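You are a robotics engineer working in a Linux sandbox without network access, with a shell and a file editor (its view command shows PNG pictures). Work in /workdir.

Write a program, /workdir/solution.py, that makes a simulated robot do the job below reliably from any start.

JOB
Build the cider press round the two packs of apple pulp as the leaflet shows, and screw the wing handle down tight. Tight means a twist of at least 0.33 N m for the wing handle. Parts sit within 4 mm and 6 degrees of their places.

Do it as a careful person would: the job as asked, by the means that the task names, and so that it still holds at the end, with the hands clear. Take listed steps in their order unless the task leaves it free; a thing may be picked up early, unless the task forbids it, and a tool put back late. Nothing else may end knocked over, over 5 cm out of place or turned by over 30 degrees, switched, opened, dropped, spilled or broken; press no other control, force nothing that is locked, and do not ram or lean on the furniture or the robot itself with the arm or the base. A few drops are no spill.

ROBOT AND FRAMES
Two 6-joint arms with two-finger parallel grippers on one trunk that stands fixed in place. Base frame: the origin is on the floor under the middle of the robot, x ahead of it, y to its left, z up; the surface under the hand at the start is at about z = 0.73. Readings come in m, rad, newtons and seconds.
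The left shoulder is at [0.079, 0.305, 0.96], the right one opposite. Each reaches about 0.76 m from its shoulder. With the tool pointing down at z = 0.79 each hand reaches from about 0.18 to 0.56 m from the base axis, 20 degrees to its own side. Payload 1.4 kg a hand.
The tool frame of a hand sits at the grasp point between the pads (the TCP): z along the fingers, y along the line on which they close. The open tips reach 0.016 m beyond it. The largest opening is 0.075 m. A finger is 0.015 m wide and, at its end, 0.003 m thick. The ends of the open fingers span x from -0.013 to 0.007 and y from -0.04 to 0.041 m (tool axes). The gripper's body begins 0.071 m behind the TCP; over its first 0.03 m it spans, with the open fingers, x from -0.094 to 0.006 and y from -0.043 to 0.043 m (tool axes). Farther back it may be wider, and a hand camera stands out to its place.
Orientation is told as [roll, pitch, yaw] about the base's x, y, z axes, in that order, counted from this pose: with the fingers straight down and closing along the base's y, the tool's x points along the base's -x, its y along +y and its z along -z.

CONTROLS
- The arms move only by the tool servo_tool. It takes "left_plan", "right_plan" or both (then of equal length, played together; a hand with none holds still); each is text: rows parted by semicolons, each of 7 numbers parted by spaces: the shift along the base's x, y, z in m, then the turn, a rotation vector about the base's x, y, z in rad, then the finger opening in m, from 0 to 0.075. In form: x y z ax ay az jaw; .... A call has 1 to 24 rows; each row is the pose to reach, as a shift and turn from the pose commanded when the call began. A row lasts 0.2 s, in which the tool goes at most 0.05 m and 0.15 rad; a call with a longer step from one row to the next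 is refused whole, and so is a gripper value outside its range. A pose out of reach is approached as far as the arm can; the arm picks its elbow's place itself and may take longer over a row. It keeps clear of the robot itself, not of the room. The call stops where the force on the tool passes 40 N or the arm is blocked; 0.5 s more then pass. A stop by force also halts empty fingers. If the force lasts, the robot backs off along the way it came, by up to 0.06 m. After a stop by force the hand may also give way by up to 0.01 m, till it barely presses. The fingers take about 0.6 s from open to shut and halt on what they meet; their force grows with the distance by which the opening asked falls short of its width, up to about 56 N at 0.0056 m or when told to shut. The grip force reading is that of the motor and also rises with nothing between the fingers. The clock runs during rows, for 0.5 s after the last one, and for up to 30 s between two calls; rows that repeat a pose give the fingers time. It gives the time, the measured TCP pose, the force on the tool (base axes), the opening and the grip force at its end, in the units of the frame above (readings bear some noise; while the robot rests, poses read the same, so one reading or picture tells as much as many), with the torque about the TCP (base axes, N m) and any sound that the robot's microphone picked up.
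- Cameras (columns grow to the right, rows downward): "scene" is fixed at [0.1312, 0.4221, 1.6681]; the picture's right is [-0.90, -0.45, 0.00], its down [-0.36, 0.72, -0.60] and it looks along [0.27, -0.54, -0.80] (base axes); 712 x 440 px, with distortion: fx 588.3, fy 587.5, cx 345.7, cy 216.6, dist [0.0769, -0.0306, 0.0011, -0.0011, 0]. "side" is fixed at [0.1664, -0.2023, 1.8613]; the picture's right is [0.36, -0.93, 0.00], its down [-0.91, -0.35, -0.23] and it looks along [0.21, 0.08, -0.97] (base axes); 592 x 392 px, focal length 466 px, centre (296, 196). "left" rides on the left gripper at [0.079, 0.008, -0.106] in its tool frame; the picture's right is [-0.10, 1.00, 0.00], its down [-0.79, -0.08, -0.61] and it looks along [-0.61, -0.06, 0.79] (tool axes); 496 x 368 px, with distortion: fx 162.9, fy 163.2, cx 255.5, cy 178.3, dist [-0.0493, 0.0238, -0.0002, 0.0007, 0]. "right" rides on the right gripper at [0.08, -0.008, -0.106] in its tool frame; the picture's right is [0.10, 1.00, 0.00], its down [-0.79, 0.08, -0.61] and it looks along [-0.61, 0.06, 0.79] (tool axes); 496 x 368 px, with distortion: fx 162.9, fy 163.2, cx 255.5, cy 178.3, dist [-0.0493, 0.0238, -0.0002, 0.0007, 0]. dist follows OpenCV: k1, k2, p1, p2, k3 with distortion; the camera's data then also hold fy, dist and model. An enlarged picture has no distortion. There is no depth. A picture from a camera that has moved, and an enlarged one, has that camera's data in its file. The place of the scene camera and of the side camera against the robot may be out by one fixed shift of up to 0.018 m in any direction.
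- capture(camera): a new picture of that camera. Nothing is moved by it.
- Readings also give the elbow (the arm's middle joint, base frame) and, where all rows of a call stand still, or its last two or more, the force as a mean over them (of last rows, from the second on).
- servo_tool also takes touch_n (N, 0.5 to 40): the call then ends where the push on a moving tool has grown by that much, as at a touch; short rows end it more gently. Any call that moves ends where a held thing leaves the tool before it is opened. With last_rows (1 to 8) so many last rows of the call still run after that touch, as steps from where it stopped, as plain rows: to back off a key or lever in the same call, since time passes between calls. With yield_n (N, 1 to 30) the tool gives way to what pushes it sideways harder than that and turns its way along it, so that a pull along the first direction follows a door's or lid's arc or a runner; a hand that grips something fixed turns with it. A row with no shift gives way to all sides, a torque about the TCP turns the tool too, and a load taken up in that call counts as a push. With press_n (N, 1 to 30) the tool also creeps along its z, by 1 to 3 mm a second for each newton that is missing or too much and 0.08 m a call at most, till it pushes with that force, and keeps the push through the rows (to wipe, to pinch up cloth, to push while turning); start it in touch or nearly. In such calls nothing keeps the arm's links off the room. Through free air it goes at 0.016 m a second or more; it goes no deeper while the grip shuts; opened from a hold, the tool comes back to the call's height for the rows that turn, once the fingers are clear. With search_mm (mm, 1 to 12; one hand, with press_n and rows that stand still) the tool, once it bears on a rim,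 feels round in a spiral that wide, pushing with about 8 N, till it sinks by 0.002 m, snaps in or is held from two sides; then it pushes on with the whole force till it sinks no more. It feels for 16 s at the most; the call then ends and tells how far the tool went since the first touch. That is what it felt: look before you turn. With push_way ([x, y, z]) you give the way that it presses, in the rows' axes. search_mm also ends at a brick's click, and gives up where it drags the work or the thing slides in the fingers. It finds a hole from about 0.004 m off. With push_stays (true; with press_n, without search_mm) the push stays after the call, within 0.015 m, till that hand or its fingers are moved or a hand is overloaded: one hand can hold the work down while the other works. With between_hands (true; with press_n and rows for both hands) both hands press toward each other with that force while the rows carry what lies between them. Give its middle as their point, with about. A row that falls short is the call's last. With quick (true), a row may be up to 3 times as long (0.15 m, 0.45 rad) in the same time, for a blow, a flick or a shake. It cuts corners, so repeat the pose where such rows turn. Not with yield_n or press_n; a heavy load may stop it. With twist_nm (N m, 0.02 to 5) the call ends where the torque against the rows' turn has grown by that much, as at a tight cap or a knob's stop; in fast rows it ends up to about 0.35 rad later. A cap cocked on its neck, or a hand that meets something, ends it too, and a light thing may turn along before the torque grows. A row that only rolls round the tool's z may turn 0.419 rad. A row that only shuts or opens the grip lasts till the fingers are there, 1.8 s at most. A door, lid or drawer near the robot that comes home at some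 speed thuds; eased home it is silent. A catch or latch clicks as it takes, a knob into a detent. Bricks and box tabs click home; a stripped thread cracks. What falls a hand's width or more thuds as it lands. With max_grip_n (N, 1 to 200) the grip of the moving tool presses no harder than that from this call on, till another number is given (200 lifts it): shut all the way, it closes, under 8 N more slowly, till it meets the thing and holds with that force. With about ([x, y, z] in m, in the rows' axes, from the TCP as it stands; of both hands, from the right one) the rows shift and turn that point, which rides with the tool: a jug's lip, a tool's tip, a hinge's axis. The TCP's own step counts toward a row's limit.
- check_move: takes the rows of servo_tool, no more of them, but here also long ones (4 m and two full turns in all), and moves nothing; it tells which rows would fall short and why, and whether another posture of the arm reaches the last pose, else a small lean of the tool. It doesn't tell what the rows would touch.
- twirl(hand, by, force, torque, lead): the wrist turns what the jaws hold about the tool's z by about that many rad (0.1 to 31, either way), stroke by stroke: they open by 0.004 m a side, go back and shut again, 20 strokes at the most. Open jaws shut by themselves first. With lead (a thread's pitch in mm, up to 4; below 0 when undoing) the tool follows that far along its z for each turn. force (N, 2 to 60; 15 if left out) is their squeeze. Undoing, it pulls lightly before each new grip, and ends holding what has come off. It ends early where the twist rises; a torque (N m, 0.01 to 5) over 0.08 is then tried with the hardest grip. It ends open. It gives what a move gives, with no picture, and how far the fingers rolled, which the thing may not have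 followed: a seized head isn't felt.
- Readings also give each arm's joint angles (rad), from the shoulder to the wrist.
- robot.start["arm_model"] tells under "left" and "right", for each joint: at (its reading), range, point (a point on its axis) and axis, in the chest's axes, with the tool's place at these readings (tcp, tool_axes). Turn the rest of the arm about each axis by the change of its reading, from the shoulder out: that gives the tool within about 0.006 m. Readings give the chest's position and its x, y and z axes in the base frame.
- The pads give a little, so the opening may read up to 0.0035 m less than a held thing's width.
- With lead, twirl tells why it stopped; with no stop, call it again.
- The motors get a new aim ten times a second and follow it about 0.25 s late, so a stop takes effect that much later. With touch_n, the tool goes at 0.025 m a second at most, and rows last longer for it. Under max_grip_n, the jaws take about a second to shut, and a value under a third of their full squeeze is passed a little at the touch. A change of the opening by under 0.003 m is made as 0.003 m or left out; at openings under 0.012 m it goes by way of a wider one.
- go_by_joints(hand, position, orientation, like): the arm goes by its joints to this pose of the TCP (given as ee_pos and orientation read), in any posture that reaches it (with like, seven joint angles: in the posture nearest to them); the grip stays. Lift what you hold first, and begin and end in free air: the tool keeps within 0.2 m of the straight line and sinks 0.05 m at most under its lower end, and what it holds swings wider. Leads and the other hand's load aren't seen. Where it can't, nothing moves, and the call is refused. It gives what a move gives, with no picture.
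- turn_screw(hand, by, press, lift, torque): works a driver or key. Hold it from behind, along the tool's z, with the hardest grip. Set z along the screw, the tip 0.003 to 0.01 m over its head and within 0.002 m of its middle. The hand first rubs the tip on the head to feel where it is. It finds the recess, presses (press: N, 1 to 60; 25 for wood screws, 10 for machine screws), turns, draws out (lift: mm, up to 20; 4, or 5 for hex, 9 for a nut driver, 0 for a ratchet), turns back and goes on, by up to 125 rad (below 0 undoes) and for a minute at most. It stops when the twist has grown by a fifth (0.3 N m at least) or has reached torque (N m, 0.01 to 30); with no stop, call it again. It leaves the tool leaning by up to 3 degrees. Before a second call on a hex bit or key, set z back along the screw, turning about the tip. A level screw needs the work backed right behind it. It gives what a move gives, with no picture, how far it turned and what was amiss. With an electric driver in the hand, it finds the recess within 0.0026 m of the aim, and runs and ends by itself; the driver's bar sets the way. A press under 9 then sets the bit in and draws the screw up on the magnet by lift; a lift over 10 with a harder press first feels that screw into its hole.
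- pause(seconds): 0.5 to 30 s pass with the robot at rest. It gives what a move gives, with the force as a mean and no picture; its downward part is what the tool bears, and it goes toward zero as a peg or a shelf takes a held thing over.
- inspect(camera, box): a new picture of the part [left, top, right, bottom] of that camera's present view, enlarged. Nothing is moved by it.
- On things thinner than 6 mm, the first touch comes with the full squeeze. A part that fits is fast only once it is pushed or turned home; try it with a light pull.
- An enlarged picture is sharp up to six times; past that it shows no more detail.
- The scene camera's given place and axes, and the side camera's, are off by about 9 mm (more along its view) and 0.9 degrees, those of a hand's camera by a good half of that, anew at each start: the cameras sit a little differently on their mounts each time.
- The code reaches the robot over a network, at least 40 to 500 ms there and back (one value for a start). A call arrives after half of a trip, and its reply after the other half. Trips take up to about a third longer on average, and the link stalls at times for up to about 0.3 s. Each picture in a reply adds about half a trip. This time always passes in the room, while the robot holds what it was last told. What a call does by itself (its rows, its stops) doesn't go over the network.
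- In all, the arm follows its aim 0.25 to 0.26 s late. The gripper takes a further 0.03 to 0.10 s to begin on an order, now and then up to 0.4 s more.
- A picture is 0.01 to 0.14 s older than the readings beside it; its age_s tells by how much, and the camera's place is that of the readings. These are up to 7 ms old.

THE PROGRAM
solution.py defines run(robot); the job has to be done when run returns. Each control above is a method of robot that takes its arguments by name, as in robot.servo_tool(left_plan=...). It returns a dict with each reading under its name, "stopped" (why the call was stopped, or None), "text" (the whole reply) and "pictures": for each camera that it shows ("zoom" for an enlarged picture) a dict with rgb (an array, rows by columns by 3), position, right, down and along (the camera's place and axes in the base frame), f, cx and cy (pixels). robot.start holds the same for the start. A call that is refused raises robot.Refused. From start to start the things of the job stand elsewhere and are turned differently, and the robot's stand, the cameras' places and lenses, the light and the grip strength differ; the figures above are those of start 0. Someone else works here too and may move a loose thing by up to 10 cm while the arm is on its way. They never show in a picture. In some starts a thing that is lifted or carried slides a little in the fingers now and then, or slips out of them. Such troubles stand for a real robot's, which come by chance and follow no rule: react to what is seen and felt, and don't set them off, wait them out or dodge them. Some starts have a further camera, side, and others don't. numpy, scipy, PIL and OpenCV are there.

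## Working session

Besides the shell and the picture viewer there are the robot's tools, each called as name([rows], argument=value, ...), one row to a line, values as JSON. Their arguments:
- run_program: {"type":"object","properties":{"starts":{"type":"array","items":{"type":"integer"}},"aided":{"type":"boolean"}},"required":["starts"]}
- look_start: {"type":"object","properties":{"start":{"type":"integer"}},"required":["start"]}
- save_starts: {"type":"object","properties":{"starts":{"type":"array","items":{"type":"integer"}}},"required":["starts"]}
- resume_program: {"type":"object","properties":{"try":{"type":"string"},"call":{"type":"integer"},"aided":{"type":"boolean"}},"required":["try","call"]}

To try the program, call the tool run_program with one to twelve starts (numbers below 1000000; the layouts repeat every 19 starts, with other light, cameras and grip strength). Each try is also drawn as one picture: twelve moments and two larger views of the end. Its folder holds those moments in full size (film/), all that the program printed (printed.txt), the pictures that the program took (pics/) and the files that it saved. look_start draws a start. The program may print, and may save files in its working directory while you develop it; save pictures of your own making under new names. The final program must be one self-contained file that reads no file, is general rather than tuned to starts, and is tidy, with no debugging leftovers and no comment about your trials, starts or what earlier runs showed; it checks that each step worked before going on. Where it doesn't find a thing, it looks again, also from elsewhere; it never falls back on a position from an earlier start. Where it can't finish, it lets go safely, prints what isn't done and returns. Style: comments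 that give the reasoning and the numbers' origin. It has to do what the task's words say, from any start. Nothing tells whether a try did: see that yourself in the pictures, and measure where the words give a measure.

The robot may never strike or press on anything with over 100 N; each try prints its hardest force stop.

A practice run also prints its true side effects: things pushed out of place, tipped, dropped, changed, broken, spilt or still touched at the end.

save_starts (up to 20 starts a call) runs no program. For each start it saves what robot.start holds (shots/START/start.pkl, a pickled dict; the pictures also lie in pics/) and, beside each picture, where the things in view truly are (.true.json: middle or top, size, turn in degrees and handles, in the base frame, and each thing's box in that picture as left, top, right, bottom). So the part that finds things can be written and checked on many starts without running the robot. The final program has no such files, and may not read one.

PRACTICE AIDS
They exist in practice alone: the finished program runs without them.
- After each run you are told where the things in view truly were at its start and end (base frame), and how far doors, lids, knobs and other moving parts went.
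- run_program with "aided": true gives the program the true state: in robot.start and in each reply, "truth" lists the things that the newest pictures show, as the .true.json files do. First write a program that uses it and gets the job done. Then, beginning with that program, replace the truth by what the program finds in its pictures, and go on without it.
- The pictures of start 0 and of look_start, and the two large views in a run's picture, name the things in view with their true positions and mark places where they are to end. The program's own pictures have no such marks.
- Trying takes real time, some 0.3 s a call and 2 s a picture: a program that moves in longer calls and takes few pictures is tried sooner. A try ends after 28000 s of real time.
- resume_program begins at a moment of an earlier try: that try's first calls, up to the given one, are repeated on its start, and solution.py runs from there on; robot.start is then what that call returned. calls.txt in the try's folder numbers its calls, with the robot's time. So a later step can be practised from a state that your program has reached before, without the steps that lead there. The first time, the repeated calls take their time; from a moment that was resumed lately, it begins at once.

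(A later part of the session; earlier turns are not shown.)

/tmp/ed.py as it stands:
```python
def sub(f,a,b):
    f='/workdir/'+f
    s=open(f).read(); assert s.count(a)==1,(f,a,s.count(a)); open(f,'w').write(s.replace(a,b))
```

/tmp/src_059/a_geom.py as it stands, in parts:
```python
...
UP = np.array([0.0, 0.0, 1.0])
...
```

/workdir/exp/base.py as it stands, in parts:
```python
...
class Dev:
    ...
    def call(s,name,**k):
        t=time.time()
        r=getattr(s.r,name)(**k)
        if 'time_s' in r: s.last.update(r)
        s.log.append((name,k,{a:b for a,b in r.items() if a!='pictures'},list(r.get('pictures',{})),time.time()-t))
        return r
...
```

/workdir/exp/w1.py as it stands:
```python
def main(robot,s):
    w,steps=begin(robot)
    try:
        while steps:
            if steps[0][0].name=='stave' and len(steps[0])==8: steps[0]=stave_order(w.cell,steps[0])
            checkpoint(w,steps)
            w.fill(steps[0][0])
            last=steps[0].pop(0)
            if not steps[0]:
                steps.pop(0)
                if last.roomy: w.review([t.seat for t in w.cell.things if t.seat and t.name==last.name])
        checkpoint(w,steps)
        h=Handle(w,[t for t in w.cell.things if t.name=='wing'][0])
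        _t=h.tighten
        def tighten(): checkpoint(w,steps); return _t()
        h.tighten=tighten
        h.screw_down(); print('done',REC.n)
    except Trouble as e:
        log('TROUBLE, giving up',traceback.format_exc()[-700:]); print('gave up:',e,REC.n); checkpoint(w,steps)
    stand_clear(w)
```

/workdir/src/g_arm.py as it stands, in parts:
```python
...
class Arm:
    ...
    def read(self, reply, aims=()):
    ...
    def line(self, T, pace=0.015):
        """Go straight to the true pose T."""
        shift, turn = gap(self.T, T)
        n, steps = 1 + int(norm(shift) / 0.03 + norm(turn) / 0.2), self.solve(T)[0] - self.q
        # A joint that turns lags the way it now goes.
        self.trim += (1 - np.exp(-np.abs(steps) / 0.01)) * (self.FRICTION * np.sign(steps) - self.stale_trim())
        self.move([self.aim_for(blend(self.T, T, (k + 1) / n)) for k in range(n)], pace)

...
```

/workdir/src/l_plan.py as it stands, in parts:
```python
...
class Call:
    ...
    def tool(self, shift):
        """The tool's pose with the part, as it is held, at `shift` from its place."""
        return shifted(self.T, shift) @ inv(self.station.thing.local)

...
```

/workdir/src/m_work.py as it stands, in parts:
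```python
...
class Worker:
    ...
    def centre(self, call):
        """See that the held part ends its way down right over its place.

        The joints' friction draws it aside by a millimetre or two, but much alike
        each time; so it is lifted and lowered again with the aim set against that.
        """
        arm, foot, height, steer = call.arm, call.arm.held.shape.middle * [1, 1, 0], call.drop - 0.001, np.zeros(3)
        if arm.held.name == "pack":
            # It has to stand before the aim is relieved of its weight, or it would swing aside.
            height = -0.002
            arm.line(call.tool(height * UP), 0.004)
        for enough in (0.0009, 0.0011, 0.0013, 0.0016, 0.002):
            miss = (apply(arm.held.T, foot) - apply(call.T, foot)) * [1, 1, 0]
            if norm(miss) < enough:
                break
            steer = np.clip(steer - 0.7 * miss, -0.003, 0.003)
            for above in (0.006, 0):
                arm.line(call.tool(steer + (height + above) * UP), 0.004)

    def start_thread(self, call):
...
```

run_program(starts=[99,87,94,100,102,103,96,97], aided=true)

```text
start 99: the program ran to its end; ended at 454 s after 281 calls; force stops 0; side effects: none; picture: runs/061_start99/film.png
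truly, at the start (base frame, m): press pan middle [0.524, 0.025, 0.838], turned -83.0 degrees; oak stave middle [0.621, 0.383, 0.796], turned -87.0 degrees; oak stave middle [0.625, 0.293, 0.796], turned -87.0 degrees; oak stave middle [0.566, 0.381, 0.796], turned -87.0 degrees; oak stave middle [0.57, 0.291, 0.796], turned -87.0 degrees; oak stave middle [0.511, 0.378, 0.796], turned -87.0 degrees; oak stave middle [0.515, 0.288, 0.796], turned -87.0 degrees; oak stave middle [0.456, 0.376, 0.796], turned -87.0 degrees; oak stave middle [0.46, 0.286, 0.796], turned -87.0 degrees; pack of apple pulp middle [0.38, 0.398, 0.786], turned -140.0 degrees; half round plate middle [0.45, -0.197, 0.757], turned -90.0 degrees; pack of apple pulp middle [0.297, 0.293, 0.75], turned -117.0 degrees; half round plate middle [0.449, -0.309, 0.757], turned -90.0 degrees; basket hoop middle [0.563, -0.223, 0.759], turned -90.0 degrees; bridge block middle [0.58, -0.336, 0.751], turned -90.0 degrees; thrust collar middle [0.34, -0.343, 0.745], turned -164.0 degrees
truly, at the end (base frame, m): press pan middle [0.524, 0.025, 0.838], turned -83.0 degrees; oak stave middle [0.626, 0.384, 0.796], turned -87.0 degrees; oak stave middle [0.631, 0.294, 0.796], turned -87.0 degrees; oak stave middle [0.571, 0.381, 0.796], turned -87.0 degrees; oak stave middle [0.576, 0.291, 0.796], turned -87.0 degrees; oak stave middle [0.517, 0.378, 0.796], turned -87.0 degrees; oak stave middle [0.521, 0.289, 0.796], turned -87.0 degrees; oak stave middle [0.462, 0.376, 0.796], turned -87.0 degrees; oak stave middle [0.466, 0.286, 0.796], turned -87.0 degrees; pack of apple pulp middle [0.565, 0.03, 0.807], turned -83.0 degrees; half round plate middle [0.45, -0.197, 0.757], turned -90.0 degrees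; pack of apple pulp middle [0.51, 0.021, 0.807], turned 97.0 degrees; half round plate middle [0.449, -0.309, 0.757], turned -90.0 degrees; basket hoop middle [0.563, -0.223, 0.759], turned -90.0 degrees; bridge block middle [0.58, -0.336, 0.751], turned -90.0 degrees; thrust collar middle [0.34, -0.343, 0.745], turned -164.0 degrees
ok 281

start 87: the program ran to its end; ended at 242 s after 141 calls; force stops 0; side effects: none; picture: runs/061_start87/film.png
truly, at the start (base frame, m): press pan middle [0.532, -0.026, 0.838], turned -82.0 degrees; oak stave middle [0.623, 0.345, 0.796], turned -88.0 degrees; oak stave middle [0.627, 0.255, 0.796], turned -88.0 degrees; oak stave middle [0.568, 0.342, 0.796], turned -88.0 degrees; oak stave middle [0.572, 0.253, 0.796], turned -88.0 degrees; oak stave middle [0.513, 0.34, 0.796], turned -88.0 degrees; oak stave middle [0.517, 0.25, 0.796], turned -88.0 degrees; oak stave middle [0.458, 0.338, 0.796], turned -88.0 degrees; oak stave middle [0.462, 0.248, 0.796], turned -88.0 degrees; pack of apple pulp middle [0.367, 0.344, 0.786], turned 176.0 degrees; half round plate middle [0.461, -0.225, 0.757], turned -91.0 degrees; pack of apple pulp middle [0.38, 0.192, 0.786], turned -15.0 degrees; half round plate middle [0.46, -0.337, 0.757], turned -91.0 degrees; basket hoop middle [0.575, -0.252, 0.759], turned -91.0 degrees; bridge block middle [0.59, -0.365, 0.751], turned -91.0 degrees; thrust collar middle [0.397, -0.401, 0.744], turned -81.0 degrees
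truly, at the end (base frame, m): press pan middle [0.532, -0.026, 0.838], turned -82.0 degrees; oak stave middle [0.623, 0.345, 0.796], turned -88.0 degrees; oak stave middle [0.627, 0.255, 0.796], turned -88.0 degrees; oak stave middle [0.568, 0.342, 0.796], turned -88.0 degrees; oak stave middle [0.572, 0.253, 0.796], turned -88.0 degrees; oak stave middle [0.513, 0.34, 0.796], turned -88.0 degrees; oak stave middle [0.517, 0.25, 0.796], turned -88.0 degrees; oak stave middle [0.458, 0.338, 0.796], turned -88.0 degrees; oak stave middle [0.462, 0.248, 0.796], turned -88.0 degrees; pack of apple pulp middle [0.517, -0.029, 0.807], turned 102.0 degrees; half round plate middle [0.461, -0.225, 0.757], turned -91.0 degrees; pack of apple pulp middle [0.572, -0.02, 0.807], turned -83.0 degrees; half round plate middle [0.46, -0.337, 0.757], turned -91.0 degrees; basket hoop middle [0.575, -0.252, 0.759], turned -91.0 degrees; bridge block middle [0.59, -0.365, 0.751], turned -91.0 degrees; thrust collar middle [0.397, -0.401, 0.744], turned -81.0 degrees
ok 141

start 94: the program ran to its end; ended at 462 s after 256 calls; force stops 0; side effects: none; picture: runs/061_start94/film.png
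truly, at the start (base frame, m): press pan middle [0.529, 0.067, 0.838], turned -89.0 degrees; oak stave middle [0.606, 0.441, 0.796], turned -85.0 degrees; oak stave middle [0.614, 0.351, 0.796], turned -85.0 degrees; oak stave middle [0.552, 0.436, 0.796], turned -85.0 degrees; oak stave middle [0.559, 0.346, 0.796], turned -85.0 degrees; oak stave middle [0.497, 0.431, 0.796], turned -85.0 degrees; oak stave middle [0.505, 0.341, 0.796], turned -85.0 degrees; oak stave middle [0.442, 0.426, 0.796], turned -85.0 degrees; oak stave middle [0.45, 0.337, 0.796], turned -85.0 degrees; pack of apple pulp middle [0.39, 0.553, 0.75], turned 177.0 degrees; half round plate middle [0.459, -0.146, 0.757], turned -90.0 degrees; pack of apple pulp middle [0.37, 0.305, 0.786], turned 45.0 degrees; half round plate middle [0.371, -0.169, 0.757], turned -12.0 degrees; basket hoop middle [0.583, -0.157, 0.759], turned 2.0 degrees; bridge block middle [0.589, -0.285, 0.751], turned -90.0 degrees; thrust collar middle [0.455, -0.257, 0.746], turned 68.0 degrees
truly, at the end (base frame, m): press pan middle [0.529, 0.067, 0.838], turned -89.0 degrees; oak stave middle [0.609, 0.432, 0.796], turned -82.0 degrees; oak stave middle [0.622, 0.343, 0.796], turned -82.0 degrees; oak stave middle [0.555, 0.424, 0.796], turned -82.0 degrees; oak stave middle [0.568, 0.335, 0.796], turned -82.0 degrees; oak stave middle [0.5, 0.416, 0.796], turned -82.0 degrees; oak stave middle [0.513, 0.327, 0.796], turned -82.0 degrees; oak stave middle [0.446, 0.408, 0.796], turned -82.0 degrees; oak stave middle [0.459, 0.319, 0.796], turned -82.0 degrees; pack of apple pulp middle [0.515, 0.068, 0.807], turned 91.0 degrees; half round plate middle [0.459, -0.146, 0.757], turned -90.0 degrees; pack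 of apple pulp middle [0.57, 0.069, 0.807], turned -89.0 degrees; half round plate middle [0.371, -0.169, 0.757], turned -12.0 degrees; basket hoop middle [0.583, -0.157, 0.759], turned 2.0 degrees; bridge block middle [0.589, -0.285, 0.751], turned -90.0 degrees; thrust collar middle [0.455, -0.257, 0.746], turned 68.0 degrees
ok 256

start 100: the program ran to its end; ended at 283 s after 161 calls; force stops 0; side effects: none; picture: runs/061_start100/film.png
truly, at the start (base frame, m): press pan middle [0.461, -0.006, 0.838], turned -102.0 degrees; oak stave middle [0.617, 0.333, 0.796], turned -95.0 degrees; oak stave middle [0.609, 0.243, 0.796], turned -95.0 degrees; oak stave middle [0.562, 0.338, 0.796], turned -95.0 degrees; oak stave middle [0.555, 0.248, 0.796], turned -95.0 degrees; oak stave middle [0.507, 0.342, 0.796], turned -95.0 degrees; oak stave middle [0.5, 0.252, 0.796], turned -95.0 degrees; oak stave middle [0.452, 0.347, 0.796], turned -95.0 degrees; oak stave middle [0.445, 0.257, 0.796], turned -95.0 degrees; pack of apple pulp middle [0.386, 0.372, 0.786], turned -4.0 degrees; half round plate middle [0.442, -0.241, 0.757], turned -90.0 degrees; pack of apple pulp middle [0.363, 0.231, 0.786], turned 140.0 degrees; half round plate middle [0.442, -0.353, 0.757], turned -90.0 degrees; basket hoop middle [0.556, -0.267, 0.759], turned -90.0 degrees; bridge block middle [0.573, -0.38, 0.751], turned -90.0 degrees; thrust collar middle [0.371, -0.371, 0.746], turned -90.0 degrees
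truly, at the end (base frame, m): press pan middle [0.461, -0.006, 0.838], turned -102.0 degrees; oak stave middle [0.617, 0.333, 0.796], turned -95.0 degrees; oak stave middle [0.609, 0.243, 0.796], turned -95.0 degrees; oak stave middle [0.562, 0.338, 0.796], turned -95.0 degrees; oak stave middle [0.555, 0.248, 0.796], turned -95.0 degrees; oak stave middle [0.507, 0.342, 0.796], turned -95.0 degrees; oak stave middle [0.5, 0.252, 0.796], turned -95.0 degrees; oak stave middle [0.452, 0.347, 0.796], turned -95.0 degrees; oak stave middle [0.445, 0.257, 0.796], turned -95.0 degrees; pack of apple pulp middle [0.447, -0.001, 0.807], turned 78.0 degrees; half round plate middle [0.442, -0.241, 0.757], turned -90.0 degrees; pack of apple pulp middle [0.502, -0.012, 0.807], turned -101.0 degrees; half round plate middle [0.442, -0.353, 0.757], turned -90.0 degrees; basket hoop middle [0.556, -0.267, 0.759], turned -90.0 degrees; bridge block middle [0.573, -0.38, 0.751], turned -90.0 degrees; thrust collar middle [0.371, -0.371, 0.746], turned -90.0 degrees
ok 161

start 102: the program ran to its end; ended at 309 s after 164 calls; force stops 0; side effects: none; picture: runs/061_start102/film.png
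truly, at the start (base frame, m): press pan middle [0.461, 0.147, 0.838], turned -83.0 degrees; oak stave middle [0.577, 0.465, 0.796], turned -93.0 degrees; oak stave middle [0.572, 0.375, 0.796], turned -93.0 degrees; oak stave middle [0.522, 0.468, 0.796], turned -93.0 degrees; oak stave middle [0.517, 0.378, 0.796], turned -93.0 degrees; oak stave middle [0.467, 0.471, 0.796], turned -93.0 degrees; oak stave middle [0.462, 0.381, 0.796], turned -93.0 degrees; oak stave middle [0.412, 0.473, 0.796], turned -93.0 degrees; oak stave middle [0.407, 0.384, 0.796], turned -93.0 degrees; pack of apple pulp middle [0.352, 0.488, 0.786], turned -93.0 degrees; half round plate middle [0.406, -0.072, 0.757], turned -85.0 degrees; pack of apple pulp middle [0.269, 0.338, 0.751], turned 152.0 degrees; half round plate middle [0.416, -0.183, 0.757], turned -85.0 degrees; basket hoop middle [0.522, -0.087, 0.759], turned -85.0 degrees; bridge block middle [0.549, -0.198, 0.751], turned -85.0 degrees; thrust collar middle [0.349, -0.184, 0.746], turned -47.0 degrees
truly, at the end (base frame, m): press pan middle [0.461, 0.147, 0.838], turned -83.0 degrees; oak stave middle [0.577, 0.465, 0.796], turned -93.0 degrees; oak stave middle [0.572, 0.375, 0.796], turned -93.0 degrees; oak stave middle [0.522, 0.468, 0.796], turned -93.0 degrees; oak stave middle [0.517, 0.378, 0.796], turned -93.0 degrees; oak stave middle [0.467, 0.471, 0.796], turned -93.0 degrees; oak stave middle [0.462, 0.381, 0.796], turned -93.0 degrees; oak stave middle [0.412, 0.473, 0.796], turned -93.0 degrees; oak stave middle [0.407, 0.384, 0.796], turned -93.0 degrees; pack of apple pulp middle [0.502, 0.153, 0.807], turned -84.0 degrees; half round plate middle [0.406, -0.072, 0.757], turned -85.0 degrees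; pack of apple pulp middle [0.446, 0.145, 0.807], turned 96.0 degrees; half round plate middle [0.416, -0.183, 0.757], turned -85.0 degrees; basket hoop middle [0.522, -0.087, 0.759], turned -85.0 degrees; bridge block middle [0.549, -0.198, 0.751], turned -85.0 degrees; thrust collar middle [0.349, -0.184, 0.746], turned -47.0 degrees
ok 164

start 103: the program ran to its end; ended at 314 s after 147 calls; force stops 0; side effects: none; picture: runs/061_start103/film.png
truly, at the start (base frame, m): press pan middle [0.503, -0.207, 0.838], turned -82.0 degrees; oak stave middle [0.613, 0.119, 0.796], turned -91.0 degrees; oak stave middle [0.611, 0.029, 0.796], turned -91.0 degrees; oak stave middle [0.558, 0.12, 0.796], turned -91.0 degrees; oak stave middle [0.556, 0.03, 0.796], turned -91.0 degrees; oak stave middle [0.503, 0.121, 0.796], turned -91.0 degrees; oak stave middle [0.501, 0.031, 0.796], turned -91.0 degrees; oak stave middle [0.448, 0.122, 0.796], turned -91.0 degrees; oak stave middle [0.446, 0.032, 0.796], turned -91.0 degrees; pack of apple pulp middle [0.377, 0.069, 0.786], turned 108.0 degrees; half round plate middle [0.441, -0.436, 0.757], turned -81.0 degrees; pack of apple pulp middle [0.385, -0.037, 0.786], turned -173.0 degrees; half round plate middle [0.459, -0.546, 0.757], turned -81.0 degrees; basket hoop middle [0.558, -0.444, 0.759], turned -81.0 degrees; bridge block middle [0.592, -0.552, 0.751], turned -81.0 degrees; thrust collar middle [0.385, -0.602, 0.746], turned 65.0 degrees
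truly, at the end (base frame, m): press pan middle [0.503, -0.207, 0.838], turned -82.0 degrees; oak stave middle [0.613, 0.119, 0.796], turned -91.0 degrees; oak stave middle [0.611, 0.029, 0.796], turned -91.0 degrees; oak stave middle [0.558, 0.12, 0.796], turned -91.0 degrees; oak stave middle [0.556, 0.03, 0.796], turned -91.0 degrees; oak stave middle [0.503, 0.121, 0.796], turned -91.0 degrees; oak stave middle [0.501, 0.031, 0.796], turned -91.0 degrees; oak stave middle [0.448, 0.122, 0.796], turned -91.0 degrees; oak stave middle [0.446, 0.032, 0.796], turned -91.0 degrees; pack of apple pulp middle [0.49, -0.21, 0.807], turned 101.0 degrees; half round plate middle [0.441, -0.436, 0.757], turned -81.0 degrees; pack of apple pulp middle [0.543, -0.201, 0.807], turned -82.0 degrees; half round plate middle [0.459, -0.546, 0.757], turned -81.0 degrees; basket hoop middle [0.558, -0.444, 0.759], turned -81.0 degrees; bridge block middle [0.592, -0.552, 0.751], turned -81.0 degrees; thrust collar middle [0.385, -0.602, 0.746], turned 65.0 degrees
ok 147

start 96: the program ran to its end; ended at 298 s after 175 calls; force stops 0; side effects: none; picture: runs/061_start96/film.png
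truly, at the start (base frame, m): press pan middle [0.422, -0.007, 0.838], turned -80.0 degrees; oak stave middle [0.565, 0.328, 0.796], turned -91.0 degrees; oak stave middle [0.564, 0.238, 0.796], turned -91.0 degrees; oak stave middle [0.51, 0.328, 0.796], turned -91.0 degrees; oak stave middle [0.509, 0.238, 0.796], turned -91.0 degrees; oak stave middle [0.455, 0.329, 0.796], turned -91.0 degrees; oak stave middle [0.454, 0.239, 0.796], turned -91.0 degrees; oak stave middle [0.4, 0.329, 0.796], turned -91.0 degrees; oak stave middle [0.399, 0.239, 0.796], turned -91.0 degrees; pack of apple pulp middle [0.327, 0.394, 0.786], turned 158.0 degrees; half round plate middle [0.398, -0.256, 0.757], turned -87.0 degrees; pack of apple pulp middle [0.324, 0.204, 0.786], turned 127.0 degrees; half round plate middle [0.405, -0.368, 0.757], turned -87.0 degrees; basket hoop middle [0.513, -0.275, 0.759], turned -87.0 degrees; bridge block middle [0.537, -0.387, 0.751], turned -87.0 degrees; thrust collar middle [0.297, -0.377, 0.745], turned -26.0 degrees
truly, at the end (base frame, m): press pan middle [0.422, -0.007, 0.838], turned -80.0 degrees; oak stave middle [0.565, 0.328, 0.796], turned -91.0 degrees; oak stave middle [0.564, 0.238, 0.796], turned -91.0 degrees; oak stave middle [0.51, 0.328, 0.796], turned -91.0 degrees; oak stave middle [0.509, 0.238, 0.796], turned -91.0 degrees; oak stave middle [0.455, 0.329, 0.796], turned -91.0 degrees; oak stave middle [0.454, 0.239, 0.796], turned -91.0 degrees; oak stave middle [0.4, 0.329, 0.796], turned -91.0 degrees; oak stave middle [0.399, 0.239, 0.796], turned -91.0 degrees; pack of apple pulp middle [0.405, -0.008, 0.807], turned 100.0 degrees; half round plate middle [0.398, -0.256, 0.757], turned -87.0 degrees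; pack of apple pulp middle [0.461, 0.003, 0.807], turned -80.0 degrees; half round plate middle [0.405, -0.368, 0.757], turned -87.0 degrees; basket hoop middle [0.513, -0.275, 0.759], turned -87.0 degrees; bridge block middle [0.537, -0.387, 0.751], turned -87.0 degrees; thrust collar middle [0.297, -0.377, 0.745], turned -26.0 degrees
ok 175

start 97: the program ran to its end; ended at 229 s after 141 calls; force stops 0; side effects: none; picture: runs/061_start97/film.png
truly, at the start (base frame, m): press pan middle [0.496, -0.132, 0.838], turned -95.0 degrees; oak stave middle [0.617, 0.254, 0.796], turned -86.0 degrees; oak stave middle [0.624, 0.164, 0.796], turned -86.0 degrees; oak stave middle [0.562, 0.25, 0.796], turned -86.0 degrees; oak stave middle [0.569, 0.16, 0.796], turned -86.0 degrees; oak stave middle [0.507, 0.245, 0.796], turned -86.0 degrees; oak stave middle [0.514, 0.156, 0.796], turned -86.0 degrees; oak stave middle [0.453, 0.241, 0.796], turned -86.0 degrees; oak stave middle [0.459, 0.152, 0.796], turned -86.0 degrees; pack of apple pulp middle [0.403, 0.276, 0.786], turned 105.0 degrees; half round plate middle [0.456, -0.339, 0.757], turned -93.0 degrees; pack of apple pulp middle [0.406, 0.107, 0.786], turned -60.0 degrees; half round plate middle [0.45, -0.451, 0.757], turned -93.0 degrees; basket hoop middle [0.568, -0.372, 0.759], turned -93.0 degrees; bridge block middle [0.579, -0.486, 0.751], turned -93.0 degrees; thrust collar middle [0.377, -0.466, 0.746], turned -93.0 degrees
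truly, at the end (base frame, m): press pan middle [0.496, -0.132, 0.838], turned -95.0 degrees; oak stave middle [0.617, 0.254, 0.796], turned -86.0 degrees; oak stave middle [0.624, 0.164, 0.796], turned -86.0 degrees; oak stave middle [0.562, 0.25, 0.796], turned -86.0 degrees; oak stave middle [0.569, 0.16, 0.796], turned -86.0 degrees; oak stave middle [0.507, 0.245, 0.796], turned -86.0 degrees; oak stave middle [0.514, 0.156, 0.796], turned -86.0 degrees; oak stave middle [0.453, 0.241, 0.796], turned -86.0 degrees; oak stave middle [0.459, 0.152, 0.796], turned -86.0 degrees; pack of apple pulp middle [0.479, -0.13, 0.807], turned 85.0 degrees; half round plate middle [0.456, -0.339, 0.757], turned -93.0 degrees; pack of apple pulp middle [0.537, -0.136, 0.807], turned -95.0 degrees; half round plate middle [0.45, -0.451, 0.757], turned -93.0 degrees; basket hoop middle [0.568, -0.372, 0.759], turned -93.0 degrees; bridge block middle [0.579, -0.486, 0.751], turned -93.0 degrees; thrust collar middle [0.377, -0.466, 0.746], turned -93.0 degrees
ok 141
```

```bash
cd /workdir && python3 /tmp/tr2.py 061_start99 061_start87 061_start94 061_start100 061_start102 061_start103 061_start96 061_start97; W=130 ./lg 061 'REVIEW|centre from|aligned|NOT SEATED pack' | cut -c1-120 | head -90
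```

```text
start99 ('pack', 1) e37 o22 d1 c0.2 | hang bel [ 0.2 -0.2  0.6] true [ 0.8 -0.   2. ] | after bel [ 0.4  0.3 -0.2] true [ 0.8 -0.   0. ]
start99 ('pack', -1)  ] e37 o12 d1 c0.8 | hang bel [-0.4 -0.1 -0.1] true [-0.6  1.1  1. ] | after bel [-1.2  0.1  0. ] true [-1.5  2.3  0. ]
start87 ('pack', 1)  ] e37 o22 d1 c0.5 | hang bel [-0.   0.4 -0.3] true [-0.2 -0.6  1. ] | after bel [-0.2  0.6 -0.3] true [-0.1  0.4  0. ]
start87 ('pack', -1) -0.01] e37 o22 d1 c3.1 | hang bel [0.7 0.4 0.3] true [0.4 0.7 0. ] | after bel [ 0.   0.1 -0.2] true [-0.6  0.9  0. ]
start94 ('pack', 1) ] e22 o22 d1 c0.2 | hang bel [0.4 0.2 0.8] true [0.5 0.3 2. ] | after bel [-0.3  0.6 -0.2] true [0.5 1.3 0. ]
start94 ('pack', -1) ] e37 o12 d5 c0.9 | hang bel [-0.5 -0.6  0.8] true [-0.9 -1.3  1. ] | after bel [-1.1 -1.8 -0.1] true [-1.9 -1.2  0. ]
start100 ('pack', 1) e74 o22 d1 c0.3 | hang bel [-0.3 -0.4  0.6] true [1.1 1.7 0. ] | after bel [-0.1  0.4  0.1] true [0.9 2.7 0. ]
start100 ('pack', -1) e82 o12 d1 c1.3 | hang bel [-0.6  0.4  1.7] true [-1.4 -1.   2. ] | after bel [-0.4 -1.8  0.2] true [-1.2 -2.   0. ]
start102 ('pack', 1) e82 o22 d1 c0.6 | hang bel [-0.2  0.4  0.8] true [1. 2. 1.] | after bel [ 0.   1.  -0.2] true [0.9 1.  0. ]
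start102 ('pack', -1) e89 o12 d5 c0.7 | hang bel [-0.2  0.4 -0.4] true [0.5 2.  1. ] | after bel [-0.3 -0.8  0.1] true [-0.8  0.2  0. ]
start103 ('pack', 1) -0.23] e60 o22 d1 c0.3 | hang bel [-0.3  0.7  0. ] true [-0.1  0.4  0. ] | after bel [-0.6 -0.7 -0. ] true [-0.1  0.4  0. ]
start103 ('pack', -1) -0.18] e37 o12 d1 c1.1 | hang bel [0.2 0.3 0.2] true [-0.6  0.9  1. ] | after bel [-1.9  1.   0. ] true [-2.6  1.2  0. ]
start96 ('pack', 1) e37 o22 d1 c0.2 | hang bel [-0.5  0.6  1. ] true [0.3 0.9 2. ] | after bel [-0.5  1.6  0.2] true [-0.4  3.1  0. ]
start96 ('pack', -1) e30 o12 d5 c1.4 | hang bel [ 0.5 -0.   1. ] true [ 0.2 -0.8  2. ] | after bel [ 0.8 -1.1 -0.1] true [ 1. -2.  0.]
start97 ('pack', 1) -0.16] e60 o22 d1 c0.1 | hang bel [0.8 0.1 0.4] true [1.6 0.7 3. ] | after bel [ 1.1 -0.7 -0.1] true [ 0.7 -0.4  0. ]
start97 ('pack', -1) -0.1 ] e37 o12 d1 c0.7 | hang bel [0.  0.8 0.9] true [1.1 0.5 1. ] | after bel [ 0.7  0.2 -0.1] true [ 1.2 -0.5  0. ]
rms: servo [0.4 0.4] belief in hand [0.7 1. ] release [0.8 1.1] belief after [0.6 1. ] final [1.1 1.5] max 3.1
 84 centre from off [ 0.2 -0.8  0.7] [-0.03 -0.03  0.01] F [ 0.6  0.1 -1.4] aim-read [ 2.4 -4.9  9.4] gap 37.3 t 160.3
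 87 aligned off [-0.3 -0.4  0.6] [-0.14 -0.06 -0.1 ] F [-0.7 -0.6 -2.4] aim-read [ 3.1 -4.3 10.4] gap 37.3 t 165.1
148 centre from off [-0.6  0.4  1.7] [0.32 0.28 0.11] F [-1.1 -0.4 -1.7] aim-read [ 2.7 -5.7  6.5] gap 38.3 t 267.8
149 aligned off [-0.6  0.4  1.7] [0.32 0.28 0.11] F [-0.5  0.6 -1.4] aim-read [ 2.7 -5.7  6.3] gap 38.3 t 269.1
159 REVIEW pack moved [ 0.1  0.5 -0.1] sigma [0.3 0.5 0.5]
161 REVIEW pack moved [ 0.1  0.5 -0. ] sigma [0.3 0.6 0.5]
```

```bash
cd /workdir && for d in runs/061_*; do echo $d; grep -hE "REVIEW|NOT SEATED pack \[|centre from|aligned" $d/log.txt | sed -E 's/ F \[.*//; s/\] \[.*//' | cut -c1-80 | tr '\n' ';'; echo; done
```

```text
runs/061_start100
 84 centre from off [ 0.2 -0.8  0.7; 87 aligned off [-0.3 -0.4  0.6;148 centre from off [-0.6  0.4  1.7;149 aligned off [-0.6  0.4  1.7;159 REVIEW pack moved [ 0.1  0.5 -0.1] sigma [0.3 0.5 0.5];161 REVIEW pack moved [ 0.1  0.5 -0. ] sigma [0.3 0.6 0.5];
runs/061_start102
 82 centre from off [ 1.8 -0.9  1. ; 89 aligned off [-0.2  0.4  0.8;150 centre from off [-0.3  0.1  3.5;151 aligned off [-0.2  0.4 -0.4;161 REVIEW pack moved [ 0.2 -0.1 -0.1] sigma [0.3 0.6 0.5];164 REVIEW pack moved [0.2 0.5 0.1] sigma [0.2 0.5 0.5];
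runs/061_start103
 94 centre from off [0.5 0.5 0.3; 97 aligned off [-0.3  0.7  0. ;134 centre from off [ 0.4 -0.2  5.1;135 aligned off [0.2 0.3 0.2;145 REVIEW pack moved [0.1 0.2 0. ] sigma [0.3 0.5 0.5];147 REVIEW pack moved [ 0.2 -0.  -0.4] sigma [0.3 0.6 0.4];
runs/061_start87
 90 centre from off [-0.4  0.5 -0.4; 91 aligned off [-0.   0.4 -0.3;127 centre from off [ 1.4 -0.3  0.9;128 aligned off [0.7 0.4 0.3;139 REVIEW pack moved [0.2 0.5 0. ] sigma [0.4 0.6 0.4];141 REVIEW pack moved [ 0.1 -0.2 -0. ] sigma [0.3 0.5 0.4];
runs/061_start94
 84 centre from off [-0.1  0.3  1.4; 85 aligned off [0.4 0.2 0.8;242 centre from off [ 2.9 -1.7  6.2;243 aligned off [-0.5 -0.6  0.8;253 REVIEW pack moved [0.5 0.5 0.1] sigma [0.4 0.6 0.5];256 REVIEW pack moved [-0.  -0.1 -0. ] sigma [0.3 0.4 0.4];
runs/061_start96
122 centre from off [ 2.  -2.8  0.3;125 aligned off [-0.5  0.6  1. ;160 centre from off [-0.3  0.3  5.5;163 aligned off [ 0.5 -0.   1. ;173 REVIEW pack moved [0.3 0.4 0.1] sigma [0.3 0.5 0.4];175 REVIEW pack moved [-0.2  0.9 -0.1] sigma [0.3 0.5 0.4];
runs/061_start97
 90 centre from off [0.8 0.1 0.4; 91 aligned off [0.8 0.1 0.4;126 centre from off [-0.3  0.5  1.7;129 aligned off [0.  0.8 0.9;139 REVIEW pack moved [ 0.1 -0.3  0.1] sigma [0.4 0.5 0.5];141 REVIEW pack moved [-0. -0. -0.] sigma [0.3 0.5 0.4];
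runs/061_start99
119 centre from off [ 1.1 -0.2  1. ;126 aligned off [ 0.2 -0.2  0.6;264 centre from off [-0.3  0.1  0.8;269 aligned off [-0.4 -0.1 -0.1;279 REVIEW pack moved [ 0.3 -1.1 -0.1] sigma [0.3 0.6 0.4];281 REVIEW pack moved [ 0.2  0.5 -0.1] sigma [0.3 0.6 0.5];
```

```bash
cd /workdir && python3 - <<'E'
exec(open('/tmp/ed.py').read())
sub('src/m_work.py','''            # It has to stand before the aim is relieved of its weight, or it would swing aside.
            height = -0.002
''','''            # It has to stand before the aim is relieved of its weight, or it would swing aside; friction takes 3 mm of this.
            height = -0.005
''')
sub('src/m_work.py','''            for above in (0.006, 0):
                arm.line(call.tool(steer + (height + above) * UP), 0.004)
''','''            for z in (call.drop + 0.005, height):
                arm.line(call.tool(steer + z * UP), 0.004)
''')
E
./mk.sh exp/w1.py && cp -r src /tmp/src_062
```

```text
(no output)
```

run_program(starts=[99,96,100,94,85,97], aided=true)

```text
start 99: the program ran to its end; ended at 1757 s after 1094 calls; force stops 0; side effects: none; picture: runs/062_start99/film.png
truly, at the start (base frame, m): press pan middle [0.524, 0.025, 0.838], turned -83.0 degrees; oak stave middle [0.621, 0.383, 0.796], turned -87.0 degrees; oak stave middle [0.625, 0.293, 0.796], turned -87.0 degrees; oak stave middle [0.566, 0.381, 0.796], turned -87.0 degrees; oak stave middle [0.57, 0.291, 0.796], turned -87.0 degrees; oak stave middle [0.511, 0.378, 0.796], turned -87.0 degrees; oak stave middle [0.515, 0.288, 0.796], turned -87.0 degrees; oak stave middle [0.456, 0.376, 0.796], turned -87.0 degrees; oak stave middle [0.46, 0.286, 0.796], turned -87.0 degrees; pack of apple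 pulp middle [0.38, 0.398, 0.786], turned -140.0 degrees; half round plate middle [0.45, -0.197, 0.757], turned -90.0 degrees; pack of apple pulp middle [0.297, 0.293, 0.75], turned -117.0 degrees; half round plate middle [0.449, -0.309, 0.757], turned -90.0 degrees; basket hoop middle [0.563, -0.223, 0.759], turned -90.0 degrees; bridge block middle [0.58, -0.336, 0.751], turned -90.0 degrees; thrust collar middle [0.34, -0.343, 0.745], turned -164.0 degrees
truly, at the end (base frame, m): press pan middle [0.524, 0.025, 0.838], turned -83.0 degrees; oak stave middle [0.483, -0.004, 0.817], turned -61.0 degrees; oak stave middle [0.477, 0.043, 0.817], turned -106.0 degrees; oak stave middle [0.59, 0.057, 0.817], turned 120.0 degrees; oak stave middle [0.567, -0.028, 0.817], turned -150.0 degrees; oak stave middle [0.52, -0.033, 0.817], turned 165.0 degrees; oak stave middle [0.507, 0.08, 0.817], turned -151.0 degrees; oak stave middle [0.554, 0.086, 0.817], turned 165.0 degrees; oak stave middle [0.596, 0.01, 0.817], turned 75.0 degrees; pack of apple pulp middle [0.566, 0.03, 0.807], turned -83.0 degrees; half round plate middle [0.566, 0.029, 0.872], turned -83.0 degrees; pack of apple pulp middle [0.51, 0.021, 0.807], turned 97.0 degrees; half round plate middle [0.509, 0.022, 0.872], turned 96.0 degrees; basket hoop middle [0.536, 0.026, 0.881], turned -83.0 degrees; bridge block middle [0.537, 0.026, 0.903], turned -84.0 degrees; thrust collar middle [0.538, 0.026, 0.922], turned 94.0 degrees
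done 1092

start 96: the program ran to its end; ended at 1225 s after 773 calls; force stops 0; side effects: none; picture: runs/062_start96/film.png
truly, at the start (base frame, m): press pan middle [0.422, -0.007, 0.838], turned -80.0 degrees; oak stave middle [0.565, 0.328, 0.796], turned -91.0 degrees; oak stave middle [0.564, 0.238, 0.796], turned -91.0 degrees; oak stave middle [0.51, 0.328, 0.796], turned -91.0 degrees; oak stave middle [0.509, 0.238, 0.796], turned -91.0 degrees; oak stave middle [0.455, 0.329, 0.796], turned -91.0 degrees; oak stave middle [0.454, 0.239, 0.796], turned -91.0 degrees; oak stave middle [0.4, 0.329, 0.796], turned -91.0 degrees; oak stave middle [0.399, 0.239, 0.796], turned -91.0 degrees; pack of apple pulp middle [0.327, 0.394, 0.786], turned 158.0 degrees; half round plate middle [0.398, -0.256, 0.757], turned -87.0 degrees; pack of apple pulp middle [0.324, 0.204, 0.786], turned 127.0 degrees; half round plate middle [0.405, -0.368, 0.757], turned -87.0 degrees; basket hoop middle [0.513, -0.275, 0.759], turned -87.0 degrees; bridge block middle [0.537, -0.387, 0.751], turned -87.0 degrees; thrust collar middle [0.297, -0.377, 0.745], turned -26.0 degrees
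truly, at the end (base frame, m): press pan middle [0.422, -0.007, 0.838], turned -80.0 degrees; oak stave middle [0.382, -0.038, 0.817], turned -57.0 degrees; oak stave middle [0.374, 0.009, 0.817], turned -102.0 degrees; oak stave middle [0.486, 0.029, 0.817], turned 123.0 degrees; oak stave middle [0.401, 0.047, 0.817], turned 32.0 degrees; oak stave middle [0.494, -0.018, 0.817], turned -102.0 degrees; oak stave middle [0.447, 0.056, 0.817], turned 168.0 degrees; oak stave middle [0.467, -0.056, 0.817], turned -147.0 degrees; oak stave middle [0.421, -0.064, 0.817], turned -12.0 degrees; pack of apple pulp middle [0.408, -0.01, 0.807], turned 101.0 degrees; half round plate middle [0.463, 0.0, 0.872], turned -80.0 degrees; pack of apple pulp middle [0.463, 0.0, 0.807], turned -80.0 degrees; half round plate middle [0.406, -0.01, 0.872], turned 100.0 degrees; basket hoop middle [0.434, -0.005, 0.881], turned -79.0 degrees; bridge block middle [0.435, -0.005, 0.903], turned -81.0 degrees; thrust collar middle [0.435, -0.005, 0.922], turned 148.0 degrees
done 771

start 100: the program ran to its end; ended at 1270 s after 747 calls; force stops 0; side effects: none; picture: runs/062_start100/film.png
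truly, at the start (base frame, m): press pan middle [0.461, -0.006, 0.838], turned -102.0 degrees; oak stave middle [0.617, 0.333, 0.796], turned -95.0 degrees; oak stave middle [0.609, 0.243, 0.796], turned -95.0 degrees; oak stave middle [0.562, 0.338, 0.796], turned -95.0 degrees; oak stave middle [0.555, 0.248, 0.796], turned -95.0 degrees; oak stave middle [0.507, 0.342, 0.796], turned -95.0 degrees; oak stave middle [0.5, 0.252, 0.796], turned -95.0 degrees; oak stave middle [0.452, 0.347, 0.796], turned -95.0 degrees; oak stave middle [0.445, 0.257, 0.796], turned -95.0 degrees; pack of apple pulp middle [0.386, 0.372, 0.786], turned -4.0 degrees; half round plate middle [0.442, -0.241, 0.757], turned -90.0 degrees; pack of apple pulp middle [0.363, 0.231, 0.786], turned 140.0 degrees; half round plate middle [0.442, -0.353, 0.757], turned -90.0 degrees; basket hoop middle [0.556, -0.267, 0.759], turned -90.0 degrees; bridge block middle [0.573, -0.38, 0.751], turned -90.0 degrees; thrust collar middle [0.371, -0.371, 0.746], turned -90.0 degrees
truly, at the end (base frame, m): press pan middle [0.462, -0.006, 0.838], turned -102.0 degrees; oak stave middle [0.423, 0.026, 0.817], turned -124.0 degrees; oak stave middle [0.413, -0.02, 0.817], turned -79.0 degrees; oak stave middle [0.439, -0.059, 0.817], turned 146.0 degrees; oak stave middle [0.524, -0.042, 0.817], turned 56.0 degrees; oak stave middle [0.534, 0.004, 0.817], turned 101.0 degrees; oak stave middle [0.485, -0.069, 0.817], turned -169.0 degrees; oak stave middle [0.462, 0.052, 0.817], turned -169.0 degrees; oak stave middle [0.508, 0.043, 0.817], turned -34.0 degrees; pack of apple pulp middle [0.447, -0.003, 0.807], turned 78.0 degrees; half round plate middle [0.503, -0.014, 0.872], turned -102.0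 degrees; pack of apple pulp middle [0.501, -0.013, 0.807], turned -102.0 degrees; half round plate middle [0.446, -0.003, 0.872], turned 78.0 degrees; basket hoop middle [0.472, -0.009, 0.881], turned -101.0 degrees; bridge block middle [0.473, -0.008, 0.903], turned -103.0 degrees; thrust collar middle [0.474, -0.009, 0.922], turned -58.0 degrees
done 745

start 94: the program ran to its end; ended at 417 s after 221 calls; force stops 0; side effects: none; picture: runs/062_start94/film.png
truly, at the start (base frame, m): press pan middle [0.529, 0.067, 0.838], turned -89.0 degrees; oak stave middle [0.606, 0.441, 0.796], turned -85.0 degrees; oak stave middle [0.614, 0.351, 0.796], turned -85.0 degrees; oak stave middle [0.552, 0.436, 0.796], turned -85.0 degrees; oak stave middle [0.559, 0.346, 0.796], turned -85.0 degrees; oak stave middle [0.497, 0.431, 0.796], turned -85.0 degrees; oak stave middle [0.505, 0.341, 0.796], turned -85.0 degrees; oak stave middle [0.442, 0.426, 0.796], turned -85.0 degrees; oak stave middle [0.45, 0.337, 0.796], turned -85.0 degrees; pack of apple pulp middle [0.39, 0.553, 0.75], turned 177.0 degrees; half round plate middle [0.459, -0.146, 0.757], turned -90.0 degrees; pack of apple pulp middle [0.37, 0.305, 0.786], turned 45.0 degrees; half round plate middle [0.371, -0.169, 0.757], turned -12.0 degrees; basket hoop middle [0.583, -0.157, 0.759], turned 2.0 degrees; bridge block middle [0.589, -0.285, 0.751], turned -90.0 degrees; thrust collar middle [0.455, -0.257, 0.746], turned 68.0 degrees
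truly, at the end (base frame, m): press pan middle [0.529, 0.067, 0.838], turned -89.0 degrees; oak stave middle [0.609, 0.434, 0.796], turned -82.0 degrees; oak stave middle [0.622, 0.345, 0.796], turned -82.0 degrees; oak stave middle [0.555, 0.426, 0.796], turned -82.0 degrees; oak stave middle [0.567, 0.337, 0.796], turned -82.0 degrees; oak stave middle [0.5, 0.419, 0.796], turned -82.0 degrees; oak stave middle [0.513, 0.33, 0.796], turned -82.0 degrees; oak stave middle [0.446, 0.411, 0.796], turned -82.0 degrees; oak stave middle [0.458, 0.322, 0.796], turned -82.0 degrees; pack of apple pulp middle [0.514, 0.067, 0.807], turned 91.0 degrees; half round plate middle [0.459, -0.146, 0.757], turned -90.0 degrees; pack of apple pulp middle [0.572, 0.068, 0.807], turned -90.0 degrees; half round plate middle [0.371, -0.169, 0.757], turned -12.0 degrees; basket hoop middle [0.583, -0.157, 0.759], turned 2.0 degrees; bridge block middle [0.589, -0.285, 0.751], turned -90.0 degrees; thrust collar middle [0.455, -0.257, 0.746], turned 68.0 degrees
gave up: no stave could be brought to its place 219

start 85: the program ran to its end; ended at 1303 s after 821 calls; force stops 0; side effects: none; picture: runs/062_start85/film.png
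truly, at the start (base frame, m): press pan middle [0.506, 0.109, 0.838], turned -93.0 degrees; oak stave middle [0.614, 0.438, 0.796], turned -87.0 degrees; oak stave middle [0.618, 0.348, 0.796], turned -87.0 degrees; oak stave middle [0.559, 0.435, 0.796], turned -87.0 degrees; oak stave middle [0.563, 0.345, 0.796], turned -87.0 degrees; oak stave middle [0.504, 0.433, 0.796], turned -87.0 degrees; oak stave middle [0.508, 0.343, 0.796], turned -87.0 degrees; oak stave middle [0.449, 0.43, 0.796], turned -87.0 degrees; oak stave middle [0.453, 0.34, 0.796], turned -87.0 degrees; pack of apple pulp middle [0.351, 0.485, 0.786], turned -126.0 degrees; half round plate middle [0.451, -0.128, 0.757], turned -89.0 degrees; pack of apple pulp middle [0.393, 0.326, 0.786], turned -87.0 degrees; half round plate middle [0.413, -0.287, 0.757], turned -97.0 degrees; basket hoop middle [0.565, -0.152, 0.759], turned -89.0 degrees; bridge block middle [0.584, -0.265, 0.751], turned -89.0 degrees; thrust collar middle [0.339, -0.273, 0.743], turned -9.0 degrees
truly, at the end (base frame, m): press pan middle [0.506, 0.109, 0.838], turned -93.0 degrees; oak stave middle [0.463, 0.135, 0.817], turned 64.0 degrees; oak stave middle [0.461, 0.088, 0.817], turned -71.0 degrees; oak stave middle [0.576, 0.129, 0.817], turned 109.0 degrees; oak stave middle [0.545, 0.164, 0.817], turned -26.0 degrees; oak stave middle [0.538, 0.051, 0.817], turned -160.0 degrees; oak stave middle [0.574, 0.082, 0.817], turned -116.0 degrees; oak stave middle [0.498, 0.167, 0.817], turned -161.0 degrees; oak stave middle [0.492, 0.054, 0.817], turned -26.0 degrees; pack of apple pulp middle [0.492, 0.109, 0.807], turned 87.0 degrees; half round plate middle [0.548, 0.107, 0.872], turned -94.0 degrees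; pack of apple pulp middle [0.547, 0.108, 0.807], turned -94.0 degrees; half round plate middle [0.489, 0.11, 0.872], turned 86.0 degrees; basket hoop middle [0.516, 0.108, 0.881], turned -93.0 degrees; bridge block middle [0.518, 0.109, 0.903], turned -94.0 degrees; thrust collar middle [0.519, 0.108, 0.922], turned 49.0 degrees
done 819

start 97: the program ran to its end; ended at 1143 s after 752 calls; force stops 0; side effects: none; picture: runs/062_start97/film.png
truly, at the start (base frame, m): press pan middle [0.496, -0.132, 0.838], turned -95.0 degrees; oak stave middle [0.617, 0.254, 0.796], turned -86.0 degrees; oak stave middle [0.624, 0.164, 0.796], turned -86.0 degrees; oak stave middle [0.562, 0.25, 0.796], turned -86.0 degrees; oak stave middle [0.569, 0.16, 0.796], turned -86.0 degrees; oak stave middle [0.507, 0.245, 0.796], turned -86.0 degrees; oak stave middle [0.514, 0.156, 0.796], turned -86.0 degrees; oak stave middle [0.453, 0.241, 0.796], turned -86.0 degrees; oak stave middle [0.459, 0.152, 0.796], turned -86.0 degrees; pack of apple pulp middle [0.403, 0.276, 0.786], turned 105.0 degrees; half round plate middle [0.456, -0.339, 0.757], turned -93.0 degrees; pack of apple pulp middle [0.406, 0.107, 0.786], turned -60.0 degrees; half round plate middle [0.45, -0.451, 0.757], turned -93.0 degrees; basket hoop middle [0.568, -0.372, 0.759], turned -93.0 degrees; bridge block middle [0.579, -0.486, 0.751], turned -93.0 degrees; thrust collar middle [0.377, -0.466, 0.746], turned -93.0 degrees
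truly, at the end (base frame, m): press pan middle [0.496, -0.132, 0.838], turned -95.0 degrees; oak stave middle [0.449, -0.151, 0.817], turned -72.0 degrees; oak stave middle [0.563, -0.161, 0.817], turned -117.0 degrees; oak stave middle [0.453, -0.105, 0.817], turned -117.0 degrees; oak stave middle [0.48, -0.186, 0.818], turned -27.0 degrees; oak stave middle [0.489, -0.074, 0.817], turned 17.0 degrees; oak stave middle [0.536, -0.078, 0.817], turned -27.0 degrees; oak stave middle [0.527, -0.191, 0.817], turned -162.0 degrees; oak stave middle [0.567, -0.114, 0.817], turned -72.0 degrees; pack of apple pulp middle [0.479, -0.131, 0.807], turned 85.0 degrees; half round plate middle [0.537, -0.136, 0.872], turned -95.0 degrees; pack of apple pulp middle [0.538, -0.135, 0.807], turned -95.0 degrees; half round plate middle [0.479, -0.13, 0.872], turned 85.0 degrees; basket hoop middle [0.508, -0.132, 0.882], turned -95.0 degrees; bridge block middle [0.509, -0.133, 0.903], turned -96.0 degrees; thrust collar middle [0.508, -0.133, 0.922], turned -55.0 degrees
done 749
```

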